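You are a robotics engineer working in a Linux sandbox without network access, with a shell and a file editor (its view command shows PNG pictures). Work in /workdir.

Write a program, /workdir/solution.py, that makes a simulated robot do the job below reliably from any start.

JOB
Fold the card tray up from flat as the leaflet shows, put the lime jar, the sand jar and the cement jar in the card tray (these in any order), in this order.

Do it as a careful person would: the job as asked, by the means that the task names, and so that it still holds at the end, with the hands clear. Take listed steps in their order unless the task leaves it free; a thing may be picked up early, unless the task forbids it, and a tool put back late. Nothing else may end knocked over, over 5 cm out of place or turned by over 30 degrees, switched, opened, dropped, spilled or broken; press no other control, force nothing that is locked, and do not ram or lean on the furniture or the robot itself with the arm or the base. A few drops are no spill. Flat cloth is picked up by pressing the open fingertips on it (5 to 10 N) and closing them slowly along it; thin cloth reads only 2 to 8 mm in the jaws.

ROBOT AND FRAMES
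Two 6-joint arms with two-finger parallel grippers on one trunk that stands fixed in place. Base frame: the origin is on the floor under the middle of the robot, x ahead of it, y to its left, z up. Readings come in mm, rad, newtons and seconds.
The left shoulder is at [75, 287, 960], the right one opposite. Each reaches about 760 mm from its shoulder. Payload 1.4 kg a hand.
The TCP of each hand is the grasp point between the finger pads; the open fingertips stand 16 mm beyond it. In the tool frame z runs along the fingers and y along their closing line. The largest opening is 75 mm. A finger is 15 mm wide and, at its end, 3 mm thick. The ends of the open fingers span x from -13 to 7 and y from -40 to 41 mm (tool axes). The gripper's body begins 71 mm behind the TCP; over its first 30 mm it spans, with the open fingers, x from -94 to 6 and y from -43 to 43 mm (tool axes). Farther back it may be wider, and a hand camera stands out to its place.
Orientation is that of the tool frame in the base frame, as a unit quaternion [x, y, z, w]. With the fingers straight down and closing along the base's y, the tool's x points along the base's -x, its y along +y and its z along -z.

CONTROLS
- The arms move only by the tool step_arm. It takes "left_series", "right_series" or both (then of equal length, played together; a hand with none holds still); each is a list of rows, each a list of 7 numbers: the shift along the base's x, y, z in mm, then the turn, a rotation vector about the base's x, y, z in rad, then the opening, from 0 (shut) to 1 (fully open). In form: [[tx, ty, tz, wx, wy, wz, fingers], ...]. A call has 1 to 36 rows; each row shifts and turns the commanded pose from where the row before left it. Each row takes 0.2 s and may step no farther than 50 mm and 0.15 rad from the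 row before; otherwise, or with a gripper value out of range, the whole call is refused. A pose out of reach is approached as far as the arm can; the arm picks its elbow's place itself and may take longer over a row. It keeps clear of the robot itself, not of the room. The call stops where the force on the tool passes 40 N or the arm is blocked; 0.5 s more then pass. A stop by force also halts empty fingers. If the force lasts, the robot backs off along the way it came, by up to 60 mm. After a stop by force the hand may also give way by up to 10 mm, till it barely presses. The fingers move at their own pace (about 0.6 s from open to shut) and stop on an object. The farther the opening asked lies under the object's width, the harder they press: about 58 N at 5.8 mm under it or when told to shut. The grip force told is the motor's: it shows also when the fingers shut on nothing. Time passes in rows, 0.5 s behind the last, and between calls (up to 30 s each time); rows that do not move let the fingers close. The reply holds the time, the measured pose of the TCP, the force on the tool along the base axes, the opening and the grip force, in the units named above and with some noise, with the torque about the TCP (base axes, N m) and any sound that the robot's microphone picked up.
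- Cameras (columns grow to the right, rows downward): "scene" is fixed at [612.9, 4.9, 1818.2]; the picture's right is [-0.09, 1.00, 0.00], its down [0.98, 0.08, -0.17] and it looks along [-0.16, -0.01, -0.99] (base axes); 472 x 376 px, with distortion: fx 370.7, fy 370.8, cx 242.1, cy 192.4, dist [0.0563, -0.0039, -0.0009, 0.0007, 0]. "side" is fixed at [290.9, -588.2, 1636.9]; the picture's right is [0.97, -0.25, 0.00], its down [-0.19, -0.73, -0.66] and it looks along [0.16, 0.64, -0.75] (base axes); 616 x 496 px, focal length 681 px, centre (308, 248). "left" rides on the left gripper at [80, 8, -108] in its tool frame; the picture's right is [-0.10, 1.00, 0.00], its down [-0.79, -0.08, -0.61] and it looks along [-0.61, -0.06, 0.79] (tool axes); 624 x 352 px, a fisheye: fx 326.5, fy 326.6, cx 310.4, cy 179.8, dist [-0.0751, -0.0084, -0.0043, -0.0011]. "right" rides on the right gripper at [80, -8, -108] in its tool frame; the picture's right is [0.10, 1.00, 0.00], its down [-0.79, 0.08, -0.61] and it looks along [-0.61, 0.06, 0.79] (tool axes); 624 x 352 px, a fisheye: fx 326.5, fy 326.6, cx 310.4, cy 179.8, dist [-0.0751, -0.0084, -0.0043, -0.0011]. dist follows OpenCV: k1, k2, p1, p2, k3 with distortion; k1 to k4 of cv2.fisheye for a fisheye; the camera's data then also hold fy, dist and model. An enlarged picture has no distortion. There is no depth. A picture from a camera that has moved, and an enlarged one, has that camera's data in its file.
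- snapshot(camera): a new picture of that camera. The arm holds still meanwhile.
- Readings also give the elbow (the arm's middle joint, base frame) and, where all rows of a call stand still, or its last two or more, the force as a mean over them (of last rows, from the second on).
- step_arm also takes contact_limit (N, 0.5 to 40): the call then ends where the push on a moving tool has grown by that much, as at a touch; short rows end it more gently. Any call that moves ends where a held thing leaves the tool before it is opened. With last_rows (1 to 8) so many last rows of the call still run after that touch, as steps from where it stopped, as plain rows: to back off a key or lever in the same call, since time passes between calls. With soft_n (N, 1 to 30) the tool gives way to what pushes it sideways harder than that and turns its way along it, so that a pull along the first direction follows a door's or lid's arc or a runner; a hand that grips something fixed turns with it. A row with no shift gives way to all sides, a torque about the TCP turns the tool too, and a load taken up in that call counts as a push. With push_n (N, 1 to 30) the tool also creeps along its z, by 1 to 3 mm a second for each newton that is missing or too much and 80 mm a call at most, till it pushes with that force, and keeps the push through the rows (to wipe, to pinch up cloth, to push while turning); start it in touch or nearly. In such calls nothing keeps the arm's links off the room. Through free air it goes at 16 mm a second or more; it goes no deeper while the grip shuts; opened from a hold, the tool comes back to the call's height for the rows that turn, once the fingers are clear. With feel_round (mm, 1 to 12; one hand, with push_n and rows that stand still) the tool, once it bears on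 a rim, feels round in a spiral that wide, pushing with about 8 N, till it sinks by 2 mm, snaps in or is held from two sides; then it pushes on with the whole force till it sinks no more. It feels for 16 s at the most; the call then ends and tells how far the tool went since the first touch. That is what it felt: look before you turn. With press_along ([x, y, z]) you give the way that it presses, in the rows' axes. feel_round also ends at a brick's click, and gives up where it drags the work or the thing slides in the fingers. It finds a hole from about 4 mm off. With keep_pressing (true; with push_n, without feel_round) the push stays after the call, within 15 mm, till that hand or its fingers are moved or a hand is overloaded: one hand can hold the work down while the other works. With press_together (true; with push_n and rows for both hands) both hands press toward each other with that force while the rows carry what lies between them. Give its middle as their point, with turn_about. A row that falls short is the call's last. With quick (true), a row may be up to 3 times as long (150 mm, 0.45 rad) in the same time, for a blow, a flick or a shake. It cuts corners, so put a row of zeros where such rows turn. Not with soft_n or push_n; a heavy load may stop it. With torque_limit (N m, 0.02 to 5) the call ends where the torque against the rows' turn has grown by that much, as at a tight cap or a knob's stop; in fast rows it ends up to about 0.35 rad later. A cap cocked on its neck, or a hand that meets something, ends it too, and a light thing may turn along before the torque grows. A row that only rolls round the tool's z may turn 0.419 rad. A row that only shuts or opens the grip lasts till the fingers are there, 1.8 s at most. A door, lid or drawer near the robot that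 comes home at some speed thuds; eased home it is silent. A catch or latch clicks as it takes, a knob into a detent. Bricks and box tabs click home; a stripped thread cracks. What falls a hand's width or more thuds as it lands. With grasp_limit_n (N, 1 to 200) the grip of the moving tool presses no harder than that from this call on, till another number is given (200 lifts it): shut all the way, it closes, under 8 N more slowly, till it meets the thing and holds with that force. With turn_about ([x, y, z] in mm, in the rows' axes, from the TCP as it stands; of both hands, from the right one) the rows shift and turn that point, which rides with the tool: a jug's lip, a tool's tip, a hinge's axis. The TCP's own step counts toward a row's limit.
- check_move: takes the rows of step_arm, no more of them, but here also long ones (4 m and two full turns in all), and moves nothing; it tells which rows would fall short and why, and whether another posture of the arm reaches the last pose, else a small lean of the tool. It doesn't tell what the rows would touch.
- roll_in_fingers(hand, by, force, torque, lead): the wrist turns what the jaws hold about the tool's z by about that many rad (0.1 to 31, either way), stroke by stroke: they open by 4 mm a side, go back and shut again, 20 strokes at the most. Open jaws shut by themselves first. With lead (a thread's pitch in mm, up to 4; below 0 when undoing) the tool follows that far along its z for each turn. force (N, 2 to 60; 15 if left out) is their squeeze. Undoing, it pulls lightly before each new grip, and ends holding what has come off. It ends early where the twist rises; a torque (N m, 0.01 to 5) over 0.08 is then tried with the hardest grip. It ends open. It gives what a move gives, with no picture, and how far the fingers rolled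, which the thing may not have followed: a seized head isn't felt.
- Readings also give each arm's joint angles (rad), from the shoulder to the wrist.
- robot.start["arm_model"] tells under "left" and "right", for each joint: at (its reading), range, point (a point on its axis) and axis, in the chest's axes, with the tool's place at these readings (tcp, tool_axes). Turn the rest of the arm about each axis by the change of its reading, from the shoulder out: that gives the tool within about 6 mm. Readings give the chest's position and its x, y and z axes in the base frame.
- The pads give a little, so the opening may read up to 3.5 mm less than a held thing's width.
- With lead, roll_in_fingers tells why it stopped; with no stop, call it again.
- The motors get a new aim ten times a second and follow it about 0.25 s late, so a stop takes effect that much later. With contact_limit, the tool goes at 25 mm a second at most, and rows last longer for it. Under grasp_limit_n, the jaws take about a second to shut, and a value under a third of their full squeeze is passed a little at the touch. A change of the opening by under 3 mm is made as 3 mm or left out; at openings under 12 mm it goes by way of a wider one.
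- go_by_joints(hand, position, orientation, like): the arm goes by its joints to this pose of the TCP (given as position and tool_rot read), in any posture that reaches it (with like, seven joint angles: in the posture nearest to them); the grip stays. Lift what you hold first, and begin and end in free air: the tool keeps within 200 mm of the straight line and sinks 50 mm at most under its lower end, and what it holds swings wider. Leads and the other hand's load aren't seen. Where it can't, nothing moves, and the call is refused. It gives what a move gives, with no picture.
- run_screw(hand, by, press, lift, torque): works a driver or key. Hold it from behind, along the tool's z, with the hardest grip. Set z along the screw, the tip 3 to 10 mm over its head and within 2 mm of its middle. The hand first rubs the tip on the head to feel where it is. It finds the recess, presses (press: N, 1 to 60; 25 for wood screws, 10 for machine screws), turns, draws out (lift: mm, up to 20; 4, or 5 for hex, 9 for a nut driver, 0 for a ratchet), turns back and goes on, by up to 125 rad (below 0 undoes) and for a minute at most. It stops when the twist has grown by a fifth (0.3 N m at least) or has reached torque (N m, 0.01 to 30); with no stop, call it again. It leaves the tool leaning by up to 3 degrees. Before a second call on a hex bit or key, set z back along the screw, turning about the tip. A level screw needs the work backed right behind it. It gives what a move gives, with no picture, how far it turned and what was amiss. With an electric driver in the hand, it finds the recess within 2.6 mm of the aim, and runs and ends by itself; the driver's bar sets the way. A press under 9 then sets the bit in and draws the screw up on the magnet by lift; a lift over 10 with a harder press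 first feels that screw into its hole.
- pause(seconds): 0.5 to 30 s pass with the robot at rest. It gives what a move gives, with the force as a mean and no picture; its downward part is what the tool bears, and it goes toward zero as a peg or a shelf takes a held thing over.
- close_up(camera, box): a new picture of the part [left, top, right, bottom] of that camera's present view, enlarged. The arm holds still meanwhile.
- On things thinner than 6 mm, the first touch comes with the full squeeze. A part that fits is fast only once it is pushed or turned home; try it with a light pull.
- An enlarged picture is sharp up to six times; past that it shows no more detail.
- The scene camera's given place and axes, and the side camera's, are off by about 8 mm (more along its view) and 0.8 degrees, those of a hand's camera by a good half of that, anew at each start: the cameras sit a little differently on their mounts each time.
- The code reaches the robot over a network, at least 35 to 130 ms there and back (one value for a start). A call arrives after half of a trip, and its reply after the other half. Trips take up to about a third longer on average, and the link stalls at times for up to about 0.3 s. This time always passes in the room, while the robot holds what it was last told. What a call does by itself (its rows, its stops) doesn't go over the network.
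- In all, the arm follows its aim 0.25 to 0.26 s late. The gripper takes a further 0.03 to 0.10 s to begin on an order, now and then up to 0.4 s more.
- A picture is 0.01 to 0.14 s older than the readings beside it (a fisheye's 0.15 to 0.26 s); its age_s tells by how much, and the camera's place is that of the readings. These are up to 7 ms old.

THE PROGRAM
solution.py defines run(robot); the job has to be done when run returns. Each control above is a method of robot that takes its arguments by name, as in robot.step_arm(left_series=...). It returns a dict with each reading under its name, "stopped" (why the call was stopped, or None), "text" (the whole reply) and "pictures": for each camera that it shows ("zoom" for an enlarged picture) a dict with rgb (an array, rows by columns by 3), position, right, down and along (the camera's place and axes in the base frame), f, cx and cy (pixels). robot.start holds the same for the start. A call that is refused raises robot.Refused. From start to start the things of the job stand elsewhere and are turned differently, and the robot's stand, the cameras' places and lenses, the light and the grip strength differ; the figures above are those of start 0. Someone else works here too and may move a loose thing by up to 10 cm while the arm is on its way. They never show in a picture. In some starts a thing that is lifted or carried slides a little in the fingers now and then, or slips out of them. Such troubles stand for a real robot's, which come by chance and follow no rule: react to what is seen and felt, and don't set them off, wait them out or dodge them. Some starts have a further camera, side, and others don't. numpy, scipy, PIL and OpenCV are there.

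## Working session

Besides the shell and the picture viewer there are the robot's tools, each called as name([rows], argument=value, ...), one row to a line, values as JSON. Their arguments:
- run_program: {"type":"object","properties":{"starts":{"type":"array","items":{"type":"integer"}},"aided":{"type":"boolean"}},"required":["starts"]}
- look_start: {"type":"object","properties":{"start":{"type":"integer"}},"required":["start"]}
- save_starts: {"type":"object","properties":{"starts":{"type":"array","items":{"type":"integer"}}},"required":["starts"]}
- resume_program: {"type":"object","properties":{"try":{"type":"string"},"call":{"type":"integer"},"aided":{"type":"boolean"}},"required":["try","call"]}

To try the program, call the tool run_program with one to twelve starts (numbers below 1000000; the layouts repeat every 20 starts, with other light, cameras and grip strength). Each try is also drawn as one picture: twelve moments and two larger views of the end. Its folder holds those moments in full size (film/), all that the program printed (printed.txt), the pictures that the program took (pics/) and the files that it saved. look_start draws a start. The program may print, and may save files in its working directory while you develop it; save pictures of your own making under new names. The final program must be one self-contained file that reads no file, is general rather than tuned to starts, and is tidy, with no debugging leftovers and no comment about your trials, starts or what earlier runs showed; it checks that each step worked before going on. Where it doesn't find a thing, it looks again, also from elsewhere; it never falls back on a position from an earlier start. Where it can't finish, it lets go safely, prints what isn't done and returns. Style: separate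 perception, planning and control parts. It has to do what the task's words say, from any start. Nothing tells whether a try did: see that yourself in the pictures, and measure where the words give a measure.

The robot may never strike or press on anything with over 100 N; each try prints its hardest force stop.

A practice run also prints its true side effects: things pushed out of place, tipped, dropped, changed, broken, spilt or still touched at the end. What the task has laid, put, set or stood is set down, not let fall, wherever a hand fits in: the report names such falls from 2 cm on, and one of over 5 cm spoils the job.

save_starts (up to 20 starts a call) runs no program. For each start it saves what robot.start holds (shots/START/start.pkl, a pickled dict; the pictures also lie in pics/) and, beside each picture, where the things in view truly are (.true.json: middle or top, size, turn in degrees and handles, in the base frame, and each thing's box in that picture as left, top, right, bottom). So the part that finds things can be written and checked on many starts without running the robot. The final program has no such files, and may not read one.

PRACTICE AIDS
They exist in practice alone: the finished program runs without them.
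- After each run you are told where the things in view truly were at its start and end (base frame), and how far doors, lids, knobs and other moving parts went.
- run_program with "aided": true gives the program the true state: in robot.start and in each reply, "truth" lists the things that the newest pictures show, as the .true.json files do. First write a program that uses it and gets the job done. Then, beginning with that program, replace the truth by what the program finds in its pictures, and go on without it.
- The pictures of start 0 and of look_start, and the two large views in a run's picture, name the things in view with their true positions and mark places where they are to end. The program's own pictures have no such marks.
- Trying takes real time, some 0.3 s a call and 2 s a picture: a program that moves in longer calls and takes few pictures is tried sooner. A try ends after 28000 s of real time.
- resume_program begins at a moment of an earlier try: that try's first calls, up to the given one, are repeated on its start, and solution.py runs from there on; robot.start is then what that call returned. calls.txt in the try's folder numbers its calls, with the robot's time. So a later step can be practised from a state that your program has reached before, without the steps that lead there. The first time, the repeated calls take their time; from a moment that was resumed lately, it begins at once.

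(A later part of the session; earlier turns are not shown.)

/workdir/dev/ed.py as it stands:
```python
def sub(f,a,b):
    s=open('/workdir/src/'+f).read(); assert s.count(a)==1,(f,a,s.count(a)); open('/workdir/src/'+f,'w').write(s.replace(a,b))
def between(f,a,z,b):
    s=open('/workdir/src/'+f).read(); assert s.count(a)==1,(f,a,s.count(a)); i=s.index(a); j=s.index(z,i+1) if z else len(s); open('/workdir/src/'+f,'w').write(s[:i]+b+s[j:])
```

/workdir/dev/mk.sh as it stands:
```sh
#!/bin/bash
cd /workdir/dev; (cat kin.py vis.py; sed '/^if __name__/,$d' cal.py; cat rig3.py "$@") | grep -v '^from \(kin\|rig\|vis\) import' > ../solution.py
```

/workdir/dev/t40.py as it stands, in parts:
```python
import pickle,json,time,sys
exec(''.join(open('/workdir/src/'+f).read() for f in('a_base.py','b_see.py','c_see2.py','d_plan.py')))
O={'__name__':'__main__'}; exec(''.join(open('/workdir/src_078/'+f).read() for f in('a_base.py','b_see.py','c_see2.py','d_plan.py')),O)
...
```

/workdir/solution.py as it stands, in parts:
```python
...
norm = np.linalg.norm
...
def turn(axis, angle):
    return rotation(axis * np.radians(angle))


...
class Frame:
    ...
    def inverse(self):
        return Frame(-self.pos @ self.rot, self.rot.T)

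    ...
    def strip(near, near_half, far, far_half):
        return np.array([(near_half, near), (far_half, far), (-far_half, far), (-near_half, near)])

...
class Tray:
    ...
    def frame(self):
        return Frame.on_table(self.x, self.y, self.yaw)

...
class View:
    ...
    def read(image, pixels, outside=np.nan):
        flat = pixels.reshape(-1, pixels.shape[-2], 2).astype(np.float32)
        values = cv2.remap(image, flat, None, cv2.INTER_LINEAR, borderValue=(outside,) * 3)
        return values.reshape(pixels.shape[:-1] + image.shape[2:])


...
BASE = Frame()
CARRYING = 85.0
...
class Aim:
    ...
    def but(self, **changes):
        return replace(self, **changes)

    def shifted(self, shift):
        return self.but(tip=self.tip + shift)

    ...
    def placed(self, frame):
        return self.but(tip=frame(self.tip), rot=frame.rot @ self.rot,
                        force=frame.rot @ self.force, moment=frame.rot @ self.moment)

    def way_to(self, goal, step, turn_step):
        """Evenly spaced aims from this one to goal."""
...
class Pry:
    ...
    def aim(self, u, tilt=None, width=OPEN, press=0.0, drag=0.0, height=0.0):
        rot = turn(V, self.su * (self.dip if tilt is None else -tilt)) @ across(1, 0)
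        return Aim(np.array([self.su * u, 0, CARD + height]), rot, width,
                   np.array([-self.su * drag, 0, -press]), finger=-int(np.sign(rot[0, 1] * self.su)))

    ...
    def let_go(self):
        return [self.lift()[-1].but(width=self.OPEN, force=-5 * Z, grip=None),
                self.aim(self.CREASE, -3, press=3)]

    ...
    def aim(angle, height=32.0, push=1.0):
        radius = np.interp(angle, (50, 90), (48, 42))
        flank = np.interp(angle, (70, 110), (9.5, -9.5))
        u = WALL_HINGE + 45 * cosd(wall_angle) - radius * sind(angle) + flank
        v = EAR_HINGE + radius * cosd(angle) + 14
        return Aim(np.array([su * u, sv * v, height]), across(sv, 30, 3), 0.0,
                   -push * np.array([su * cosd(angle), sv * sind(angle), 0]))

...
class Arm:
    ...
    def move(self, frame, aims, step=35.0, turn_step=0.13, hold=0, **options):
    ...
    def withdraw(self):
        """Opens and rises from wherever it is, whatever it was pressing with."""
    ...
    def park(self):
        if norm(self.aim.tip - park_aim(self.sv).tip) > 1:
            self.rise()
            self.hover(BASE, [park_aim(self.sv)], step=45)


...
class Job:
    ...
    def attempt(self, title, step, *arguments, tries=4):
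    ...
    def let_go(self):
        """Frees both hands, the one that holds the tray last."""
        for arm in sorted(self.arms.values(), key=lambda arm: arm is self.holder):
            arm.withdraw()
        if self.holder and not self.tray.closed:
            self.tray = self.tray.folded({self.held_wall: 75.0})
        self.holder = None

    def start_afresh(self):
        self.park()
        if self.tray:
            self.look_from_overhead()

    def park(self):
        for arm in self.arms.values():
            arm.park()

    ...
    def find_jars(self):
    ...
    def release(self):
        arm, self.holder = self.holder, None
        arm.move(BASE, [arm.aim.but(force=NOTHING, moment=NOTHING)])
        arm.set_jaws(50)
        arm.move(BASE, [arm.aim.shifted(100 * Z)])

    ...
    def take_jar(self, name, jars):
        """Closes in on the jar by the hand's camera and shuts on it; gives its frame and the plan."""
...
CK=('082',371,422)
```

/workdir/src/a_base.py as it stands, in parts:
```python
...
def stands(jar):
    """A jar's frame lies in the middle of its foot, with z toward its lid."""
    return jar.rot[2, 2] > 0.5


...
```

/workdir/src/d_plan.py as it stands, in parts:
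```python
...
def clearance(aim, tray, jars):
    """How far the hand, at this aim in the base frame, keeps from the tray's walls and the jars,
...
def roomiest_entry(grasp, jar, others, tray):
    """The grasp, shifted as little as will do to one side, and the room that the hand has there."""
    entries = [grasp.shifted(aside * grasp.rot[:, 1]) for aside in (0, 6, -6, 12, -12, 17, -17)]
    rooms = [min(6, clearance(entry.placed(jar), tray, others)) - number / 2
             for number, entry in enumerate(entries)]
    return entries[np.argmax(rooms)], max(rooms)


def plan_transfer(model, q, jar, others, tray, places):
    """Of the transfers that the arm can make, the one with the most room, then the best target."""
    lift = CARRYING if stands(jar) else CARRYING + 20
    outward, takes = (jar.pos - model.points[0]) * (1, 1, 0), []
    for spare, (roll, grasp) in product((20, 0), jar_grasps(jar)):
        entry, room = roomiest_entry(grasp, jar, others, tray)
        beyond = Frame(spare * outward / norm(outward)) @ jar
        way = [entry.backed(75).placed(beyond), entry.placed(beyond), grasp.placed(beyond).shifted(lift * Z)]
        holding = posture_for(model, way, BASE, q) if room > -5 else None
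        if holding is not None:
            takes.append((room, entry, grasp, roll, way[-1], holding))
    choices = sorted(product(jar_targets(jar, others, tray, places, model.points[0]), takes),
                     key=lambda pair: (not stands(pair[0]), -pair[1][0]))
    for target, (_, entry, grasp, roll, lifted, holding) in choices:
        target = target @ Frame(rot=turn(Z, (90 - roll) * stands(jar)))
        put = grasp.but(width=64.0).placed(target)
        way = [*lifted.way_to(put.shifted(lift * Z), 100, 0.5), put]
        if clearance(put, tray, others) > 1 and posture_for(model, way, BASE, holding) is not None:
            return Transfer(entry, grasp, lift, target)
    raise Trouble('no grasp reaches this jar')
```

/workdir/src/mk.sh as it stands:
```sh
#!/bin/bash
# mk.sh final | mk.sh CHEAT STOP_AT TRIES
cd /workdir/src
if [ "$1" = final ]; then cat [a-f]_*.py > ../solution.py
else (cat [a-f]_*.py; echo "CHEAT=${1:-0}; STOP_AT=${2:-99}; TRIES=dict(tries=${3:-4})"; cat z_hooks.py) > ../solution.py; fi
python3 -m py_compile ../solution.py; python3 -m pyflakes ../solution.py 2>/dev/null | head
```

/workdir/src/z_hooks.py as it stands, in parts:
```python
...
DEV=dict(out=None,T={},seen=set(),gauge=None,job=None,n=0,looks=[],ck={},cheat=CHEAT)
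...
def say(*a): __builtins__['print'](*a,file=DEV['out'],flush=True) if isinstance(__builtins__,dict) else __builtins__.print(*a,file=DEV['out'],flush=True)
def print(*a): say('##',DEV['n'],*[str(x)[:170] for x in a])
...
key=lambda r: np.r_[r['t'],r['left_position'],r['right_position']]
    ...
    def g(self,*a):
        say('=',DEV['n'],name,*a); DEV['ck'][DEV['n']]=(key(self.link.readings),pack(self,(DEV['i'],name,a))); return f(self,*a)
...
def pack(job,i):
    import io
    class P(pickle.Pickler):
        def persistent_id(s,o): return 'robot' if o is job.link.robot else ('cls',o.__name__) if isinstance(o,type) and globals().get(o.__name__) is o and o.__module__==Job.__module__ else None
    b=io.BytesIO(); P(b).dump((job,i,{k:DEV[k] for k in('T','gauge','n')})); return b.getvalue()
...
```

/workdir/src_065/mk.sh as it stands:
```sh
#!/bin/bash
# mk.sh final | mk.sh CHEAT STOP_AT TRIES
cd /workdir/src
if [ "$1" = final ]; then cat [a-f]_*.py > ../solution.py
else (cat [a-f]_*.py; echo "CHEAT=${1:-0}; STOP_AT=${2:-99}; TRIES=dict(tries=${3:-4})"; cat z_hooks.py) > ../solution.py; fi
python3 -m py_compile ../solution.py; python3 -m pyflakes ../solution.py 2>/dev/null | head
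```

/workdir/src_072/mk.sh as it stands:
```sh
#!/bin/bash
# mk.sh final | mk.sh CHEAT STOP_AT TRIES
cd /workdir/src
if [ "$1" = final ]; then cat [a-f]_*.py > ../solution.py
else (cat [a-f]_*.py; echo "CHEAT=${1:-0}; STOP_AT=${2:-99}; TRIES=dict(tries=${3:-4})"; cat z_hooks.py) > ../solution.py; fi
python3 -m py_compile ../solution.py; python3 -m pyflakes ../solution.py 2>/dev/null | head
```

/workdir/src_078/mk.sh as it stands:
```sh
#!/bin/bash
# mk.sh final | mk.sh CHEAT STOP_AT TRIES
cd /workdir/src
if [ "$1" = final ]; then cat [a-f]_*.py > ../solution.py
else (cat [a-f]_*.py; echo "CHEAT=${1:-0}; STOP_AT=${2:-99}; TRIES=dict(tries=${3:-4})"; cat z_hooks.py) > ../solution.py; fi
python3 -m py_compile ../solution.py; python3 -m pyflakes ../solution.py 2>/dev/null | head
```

```bash
cd /workdir && python3 - <<'E'
exec(open('dev/ed.py').read())
between('z_hooks.py',"        if 'CK' in globals(): best","        say('resumed'","")
between('z_hooks.py',"        if 'CK' in globals():\n","        for a in job.arms.values(): a.__dict__","")
E
cat > dev/exp_drop2.py <<'E'

def drop(job,name,jars,share,spin):
    arm=job.right; jar,plan=job.take_jar(name,jars); g=plan.grasp.holding
    arm.move(BASE,[g.placed(jar).shifted(CARRYING*Z)],step=15)
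    way=arm.aim.way_to(g.placed(plan.target).shifted(CARRYING*Z),25,.13); k=max(1,int(share*len(way)))
    tipped=[a.but(rot=turn(U,spin*(i+1)/k)@a.rot) for i,a in enumerate(way[:k])]
    arm.move(BASE,tipped+[tipped[-1].but(grip=60.)]*2,step=26,turn_step=.14,hold=2)
    arm.withdraw(); arm.park()
def EXP(job):
    DEV['i']=8; job.release(); job.start_afresh()
    order=sorted(job.find_jars().items(),key=lambda n:norm(job.tray.frame.inverse()(n[1].pos)))
    for (name,_),(share,spin) in zip(order,SHARES):
        try: drop(job,name,job.find_jars(),share,spin)
        except Trouble as e: print(e); job.let_go(); job.park()
    say('== put the jars: CK',DEV['n']); DEV['ck'][DEV['n']]=(key(job.link.readings),pack(job,8))
    say('DONE' if job.attempt('fill',job.fill,tries=1) else 'FAILED',DEV['n'])
E
bash src/mk.sh 0 99 1; (echo; echo "SHARES=((.55,25),(.3,-25))"; cat dev/exp_drop2.py) >> solution.py; grep -h "put the jars in the tray t" runs/074*/out.txt | cut -c1-8 | paste <(ls -d runs/074*) -
```

```text
runs/074_start100	== 343 p
runs/074_start107	== 356 p
runs/074_start108	== 366 p
runs/074_start109	== 379 p
runs/074_start110	== 525 p
runs/074_start113	== 387 p
runs/074_start116	== 468 p
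runs/074_start118	== 371 p
```

resume_program(try="074_start118", call=371, aided=true)

```text
start 118: the program ran to its end; ended at 990 s after 248 calls; force stops 0; side effects: none; picture: runs/085_start118/film.png
truly, at the start (base frame, mm): card tray middle [314.0, 124.0, 741.0], turned -87.0 degrees; lime jar middle [331.0, -201.0, 777.0], turned -89.0 degrees; card tray inside top [318.0, 124.0, 743.0], turned -87.0 degrees; sand jar middle [413.0, -200.0, 777.0], turned -89.0 degrees; cement jar middle [495.0, -199.0, 777.0], turned -89.0 degrees; jar tray middle [413.0, -200.0, 745.0], turned -89.0 degrees; card tray front wall middle [218.0, 119.0, 741.0], turned to 0.0 degrees (shut 90.0, open 0.0); card tray back wall middle [409.0, 130.0, 741.0], turned to 0.0 degrees (shut 90.0, open 0.0); card tray right outer wall middle [322.0, -13.0, 741.0], turned to 0.0 degrees (shut 90.0, open 0.0); card tray left outer wall middle [306.0, 261.0, 741.0], turned to 0.0 degrees (shut 90.0, open 0.0); card tray right inner wall middle [325.0, -77.0, 741.0], turned to 0.0 degrees (shut 90.0, open 0.0); card tray right front ear middle [227.0, -16.0, 741.0], turned to 0.0 degrees (shut 90.0, open 0.0); card tray left front ear middle [212.0, 253.0, 741.0], turned to 0.0 degrees (shut 90.0, open 0.0); card tray right back ear middle [416.0, -5.0, 741.0], turned to 0.0 degrees (shut 90.0, open 0.0); card tray left back ear middle [400.0, 264.0, 741.0], turned to 0.0 degrees (shut 90.0, open 0.0); card tray right wall top middle [324.0, -45.0, 741.0], turned to 0.0 degrees (shut 90.0, open 0.0)
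truly, at the end (base frame, mm): card tray middle [397.0, 64.0, 741.0], turned -84.0 degrees; lime jar middle [350.0, -232.0, 780.0], turned 135.0 degrees; card tray inside top [401.0, 64.0, 743.0], turned -84.0 degrees; sand jar middle [395.0, 14.0, 776.0], turned -103.0 degrees; cement jar middle [384.0, 88.0, 776.0], turned -34.0 degrees; jar tray middle [413.0, -200.0, 745.0], turned -89.0 degrees; card tray right wall top middle [408.0, -41.0, 800.0], turned to 82.3 degrees (shut 90.0, open 0.0); card tray right outer wall middle [409.0, -44.0, 771.0], turned to 89.6 degrees (shut 90.0, open 0.0); card tray right inner wall middle [408.0, -37.0, 772.0], turned to 97.0 degrees (shut 90.0, open 0.0); card tray left wall top middle [386.0, 168.0, 800.0], turned to 81.2 degrees (shut 90.0, open 0.0); card tray left outer wall middle [386.0, 171.0, 771.0], turned to 89.6 degrees (shut 90.0, open 0.0); card tray left inner wall middle [386.0, 164.0, 772.0], turned to 98.0 degrees (shut 90.0, open 0.0); card tray left back ear middle [423.0, 172.0, 770.0], turned to 89.6 degrees (shut 90.0, open 0.0); card tray front wall middle [331.0, 57.0, 771.0], turned to 91.0 degrees (shut 90.0, open 0.0); card tray back wall middle [464.0, 71.0, 771.0], turned to 89.4 degrees (shut 90.0, open 0.0); card tray leaflet middle [643.0, 244.0, 873.0], turned -104.0 degrees
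truly, parts that move: card tray front wall turns from 90 (shut) to 0 (open) degrees: 0 at the start, 0 to 91.2 on the way, 91 at the end; card tray back wall turns from 90 (shut) to 0 (open) degrees: 0 at the start, 0 to 89.4 on the way, 89.4 at the end; card tray right outer wall turns from 90 (shut) to 0 (open) degrees: 0 at the start, 0 to 89.6 on the way, 89.6 at the end; card tray left outer wall turns from 90 (shut) to 0 (open) degrees: 0 at the start, 0 to 89.6 on the way, 89.6 at the end; card tray right inner wall turns from 90 (shut) to 0 (open) degrees: 0 at the start, 0 to 97.1 on the way, 97 at the end; card tray right front ear turns from 90 (shut) to 0 (open) degrees: 0 at the start, 0 to 0 on the way, 0 at the end; card tray left front ear turns from 90 (shut) to 0 (open) degrees: 0 at the start, 0 to 89.6 on the way, 89.6 at the end; card tray right back ear turns from 90 (shut) to 0 (open) degrees: 0 at the start, 0 to 0 on the way, 0 at the end
```

```bash
cd /workdir && d=$(ls -d runs/085*); sed -n '/put the jars: CK/,$p' $d/out.txt | grep -v '^L\|^ \.' | cut -c1-110 | tr '\n' ';' | cut -c1-3000
```

```text
== put the jars: CK 410;J 412 lime [354,-97,764] lying 80 [-2.  -1.3  1.5] tilt 89 yaw -11.0;J 412 sand [394,8,764] lying 89 [-0.3 -0.6 -1.5] tilt 89 yaw -2.0;P 414 [0,105,0,15] to [332,-202,766] [ 0.26 -0.97  0.  ];J 418 sand [392,8,764] lying 90 [-2.   0.1 -1.5] tilt 89 yaw -2.0;J 421 sand [393,10,764] lying 91 [-1.6  1.4 -1.2] tilt 89 yaw -2.0;J 440 lime [354,-97,764] lying 80 [-2.  -1.3  1.5] tilt 89 yaw -11.0;J 440 sand [330,-197,763] lying -76 [-1.8  0.4 -2.5] tilt 90 yaw -167.0;P 443 [45,15,0,78] to [-6,50,3] ;J 446 cement [498,-197,776] [-0.2  0.7 -1.3] ;J 449 cement [498,-198,777] [-0.7 -0.2 -0.5] ;J 471 lime [354,-97,764] lying 80 [-2.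  -1.3  1.5] tilt 89 yaw -11.0;J 471 sand [330,-197,763] lying -76 [-1.7  0.5 -2.5] tilt 90 yaw -167.0;P 474 [0,71,0,-4] to [505,-195,782] [0.27 0.15 0.95];J 478 lime [355,-98,764] lying 80 [-1.5 -1.9  1.5] tilt 89 yaw -11.0;J 481 lime [356,-100,764] lying 80 [-0.7 -3.5  1.5] tilt 89 yaw -11.0;## 483 moving the lime jar: it is not between the fingers;J 493 lime [346,-100,764] lying 80 [-2.3 -0.7  1.5] tilt 89 yaw -12.0;J 493 sand [330,-197,763] lying -76 [-1.7  0.5 -2.5] tilt 90 yaw -167.0;P 495 [0,71,0,-4] to [505,-195,782] [0.27 0.15 0.95];J 499 lime [347,-102,764] lying 80 [-1.7 -2.5  1.5] tilt 89 yaw -12.0;J 502 lime [348,-103,763] lying 80 [-0.8 -3.4  1.5] tilt 89 yaw -12.0;## 504 moving the lime jar: it is not between the fingers;J 514 lime [354,-104,764] lying 80 [-2.  -0.7  1.5] tilt 89 yaw -11.0;J 514 sand [330,-197,763] lying -76 [-1.8  0.4 -2.5] tilt 90 yaw -167.0;P 516 [0,50,0,7] to [336,-202,780] [0.14 0.   0.99];J 520 sand [331,-195,764] lying -76 [-0.2  2.1 -2.4] tilt 90 yaw -167.0;J 523 sand [331,-196,764] lying -77 [ 0.   1.6 -2.2] tilt 90 yaw -167.0;J 543 lime [354,-104,764] lying 80 [-2.  -0.7  1.5] tilt 89 yaw -11.0;P 546 [45,15,0,26] to [-6,-50,3] ;J 549 sand [329,-200,776] [-0.7  1.4 -0.9] ;J 552 sand [329,-200,777] [-0.7  1.1  0.2] ;J 572 lime [354,-104,763] lying 80 [-2.  -0.8  1.5] tilt 89 yaw -11.0;P 574 [0,105,0,11] to [332,-202,766] [ 0.26 -0.97  0.  ];J 578 lime [355,-104,763] lying 80 [-1.2 -0.5  1.4] tilt 89 yaw -11.0;J 581 lime [355,-104,763] lying 80 [-1.8 -1.3  1.4] tilt 89 yaw -11.0;J 600 lime [331,-205,763] lying -74 [-1.6 -0.1 -2.5] tilt 89 yaw -166.0;P 602 [0,50,0,7] to [336,-202,780] [0.14 0.   0.99];J 606 lime [332,-203,764] lying -75 [-0.   2.1 -2.4] tilt 89 yaw -166.0;J 610 lime [333,-204,764] lying -75 [ 0.5  1.7 -2.2] tilt 89 yaw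 -166.0;  ! STOP 613 stopped in row 7 (right hand): the held thing left the tool; the commanded pose is now the measur;## 613 moving the lime jar: stopped in row 7 (right hand): the held thing left the tool; the commanded pose is;## 617 fill: not all the jars stand in the tray;FAILED 619;DONE 619 990.3;
```

```bash
cd /workdir && grep -A3 '^J 610' runs/085*/out.txt | sed 's/| tray.*//' | cut -c1-120; grep '^ \. 61[1-4]' runs/085*/out.txt | sed 's/| tray.*//'; python3 - <<'E'
exec(open('dev/ed.py').read())
between('d_plan.py','    rooms = [min(6,','def plan_transfer','''    rooms = np.minimum(6, [clearance(entry.placed(jar), tray, others) for entry in entries])
    best = np.argmax(rooms - np.arange(len(entries)) / 2)
    return entries[best], rooms[best] - best / 10


''')
sub('d_plan.py','if room > -5 else None','if room > -2.5 else None')
sub('d_plan.py','''key=lambda pair: (not stands(pair[0]), -pair[1][0]))''','''key=lambda pair: (pair[1][0] < 2, not stands(pair[0]), -pair[1][0]))''')
E
sed -n '/^def plan_transfer/,$p' src/d_plan.py; OMP_NUM_THREADS=1 python3 dev/t41.py | head -12
```

```text
J 610 lime [333,-204,764] lying -75 [ 0.5  1.7 -2.2] tilt 89 yaw -166.0
 . 611 take_jar r [-93,-258,15] d[-1,0,0] F[0,1,-1] w69.4/0 
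 . 612 take_jar r [-93,-258,15] d[-1,0,0] F[-1,0,-2] w42.6/52 
  ! STOP 613 stopped in row 7 (right hand): the held thing left the tool; the commanded pose is now the measured one
 . 611 take_jar r [-93,-258,15] d[-1,0,0] F[0,1,-1] w69.4/0 
 . 612 take_jar r [-93,-258,15] d[-1,0,0] F[-1,0,-2] w42.6/52 
 . 613 move_jar r [-91,-258,113] d[0,0,0] F[0,0,2] w0.0/41 
def plan_transfer(model, q, jar, others, tray, places):
    """Of the transfers that the arm can make, the one with the most room, then the best target."""
    lift = CARRYING if stands(jar) else CARRYING + 20
    outward, takes = (jar.pos - model.points[0]) * (1, 1, 0), []
    for spare, (roll, grasp) in product((20, 0), jar_grasps(jar)):
        entry, room = roomiest_entry(grasp, jar, others, tray)
        beyond = Frame(spare * outward / norm(outward)) @ jar
        way = [entry.backed(75).placed(beyond), entry.placed(beyond), grasp.placed(beyond).shifted(lift * Z)]
        holding = posture_for(model, way, BASE, q) if room > -2.5 else None
        if holding is not None:
            takes.append((room, entry, grasp, roll, way[-1], holding))
    choices = sorted(product(jar_targets(jar, others, tray, places, model.points[0]), takes),
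                     key=lambda pair: (pair[1][0] < 2, not stands(pair[0]), -pair[1][0]))
    for target, (_, entry, grasp, roll, lifted, holding) in choices:
        target = target @ Frame(rot=turn(Z, (90 - roll) * stands(jar)))
        put = grasp.but(width=64.0).placed(target)
        way = [*lifted.way_to(put.shifted(lift * Z), 100, 0.5), put]
        if clearance(put, tray, others) > 1 and posture_for(model, way, BASE, holding) is not None:
            return Transfer(entry, grasp, lift, target)
    raise Trouble('no grasp reaches this jar')


0 tray  105R    105R*   105R    105R    105R    -57     -50     -57     -64L    -57     -64R    105R*  
0 wall  105R    X0      105R*   105R*   -71L*   -64L*   -50     -57     -57*    -50*    -90R*   -90R   
0 gap   90R*    105R*   X1      -105R   -71L*   -71L*   -50*    -50*    -50     50      50      71L    
0 dish  90R     90R     90R     -71L    -71L    -57     -50     -50     -50     50      71L     90R    
3 tray  X0      X0      X0      X0      X0      X0      -50     -57     -64L    -57     -64R    X0     
3 wall  105R    X0      105R*   105R*   X0      -64L*   -50     -57     -64L*   -64L*   -71R*   -90R   
3 gap   90R*    120R*   120R*   120R    -71L*   -71L*   -50*    -50*    -50     50      50      71L    
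3 dish  90R     90R     90R     -90R    -64L    -71L    -50     -50     -50     50      50      -90R   
8 tray  105R    120R    105R    105R    -90R*   -57     -50     -57     -64L    -57     -64R    120R   
8 wall  120R    120R*   120R*   105R*   -71L*   -64L*   -50     -57     -64L*   -50*    -90R*   -90R   
8 gap   90R*    120R*   120R*   -105R   -71L*   -71L*   -50*    -50*    -50     50      50      71L    
8 dish  90R     90R     90R     -90R    -71L    -64L    -50     -50     -50     50      50      71L    
```

```bash
cd /workdir && cp -r src src_085 && bash src/mk.sh final && python3 - <<'E'
import re,ast,collections
s=open('/workdir/solution.py').read()
for i,l in enumerate(s.split('\n'),1):
    if len(l)>108: print(i,len(l),l.strip()[:80])
words=collections.Counter(re.findall(r'\w+',s)); t=ast.parse(s)
names={n.name for n in ast.walk(t) if isinstance(n,(ast.FunctionDef,ast.ClassDef))}|{n.id for n in ast.walk(t) if isinstance(n,ast.Name) and isinstance(n.ctx,ast.Store)}|{n.attr for n in ast.walk(t) if isinstance(n,ast.Attribute) and isinstance(n.ctx,ast.Store)}
print('once:',[n for n in names if words[n]<2], len(s.split('\n')))
print([ (i,l) for i,l in enumerate(s.split('\n'),1) if re.match(r'(def|class|@data)',l) and i>2 and not s.split('\n')[i-2].startswith('@') and (s.split('\n')[i-2]!='' or s.split('\n')[i-3]!='' or s.split('\n')[i-4]=='')])
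E
bash src/mk.sh 0 99 4
```

```text
172 109 return replace(self.folded({**flap_folds(sv, HOME), **ear_folds(sv, 90)}), close
832 117 return [self.overview(), self.hover(45), self.clamp()[-1], wall_grip(self.su, 11
856 110 return [self.aim(self.LANDING + 3, width=width, press=np.interp(width, (50, 62),
952 110 FINGER = np.array([(x, 2.3 - z / 20, z) for z in range(16, -72, -4) for x in np.
981 112 return mishaps.count(name) // 2, not in_tray(jar, tray), not stands(jar), norm(j
984 109 if not (name in set_down and stands(jar) and in_tray(jar, tray))], key=urgency, 
1044 109 way = [entry.backed(75).placed(beyond), entry.placed(beyond), grasp.placed(beyon
once: ['__call__', '__matmul__'] 1738
[(270, 'def camera_frame(picture):')]
```

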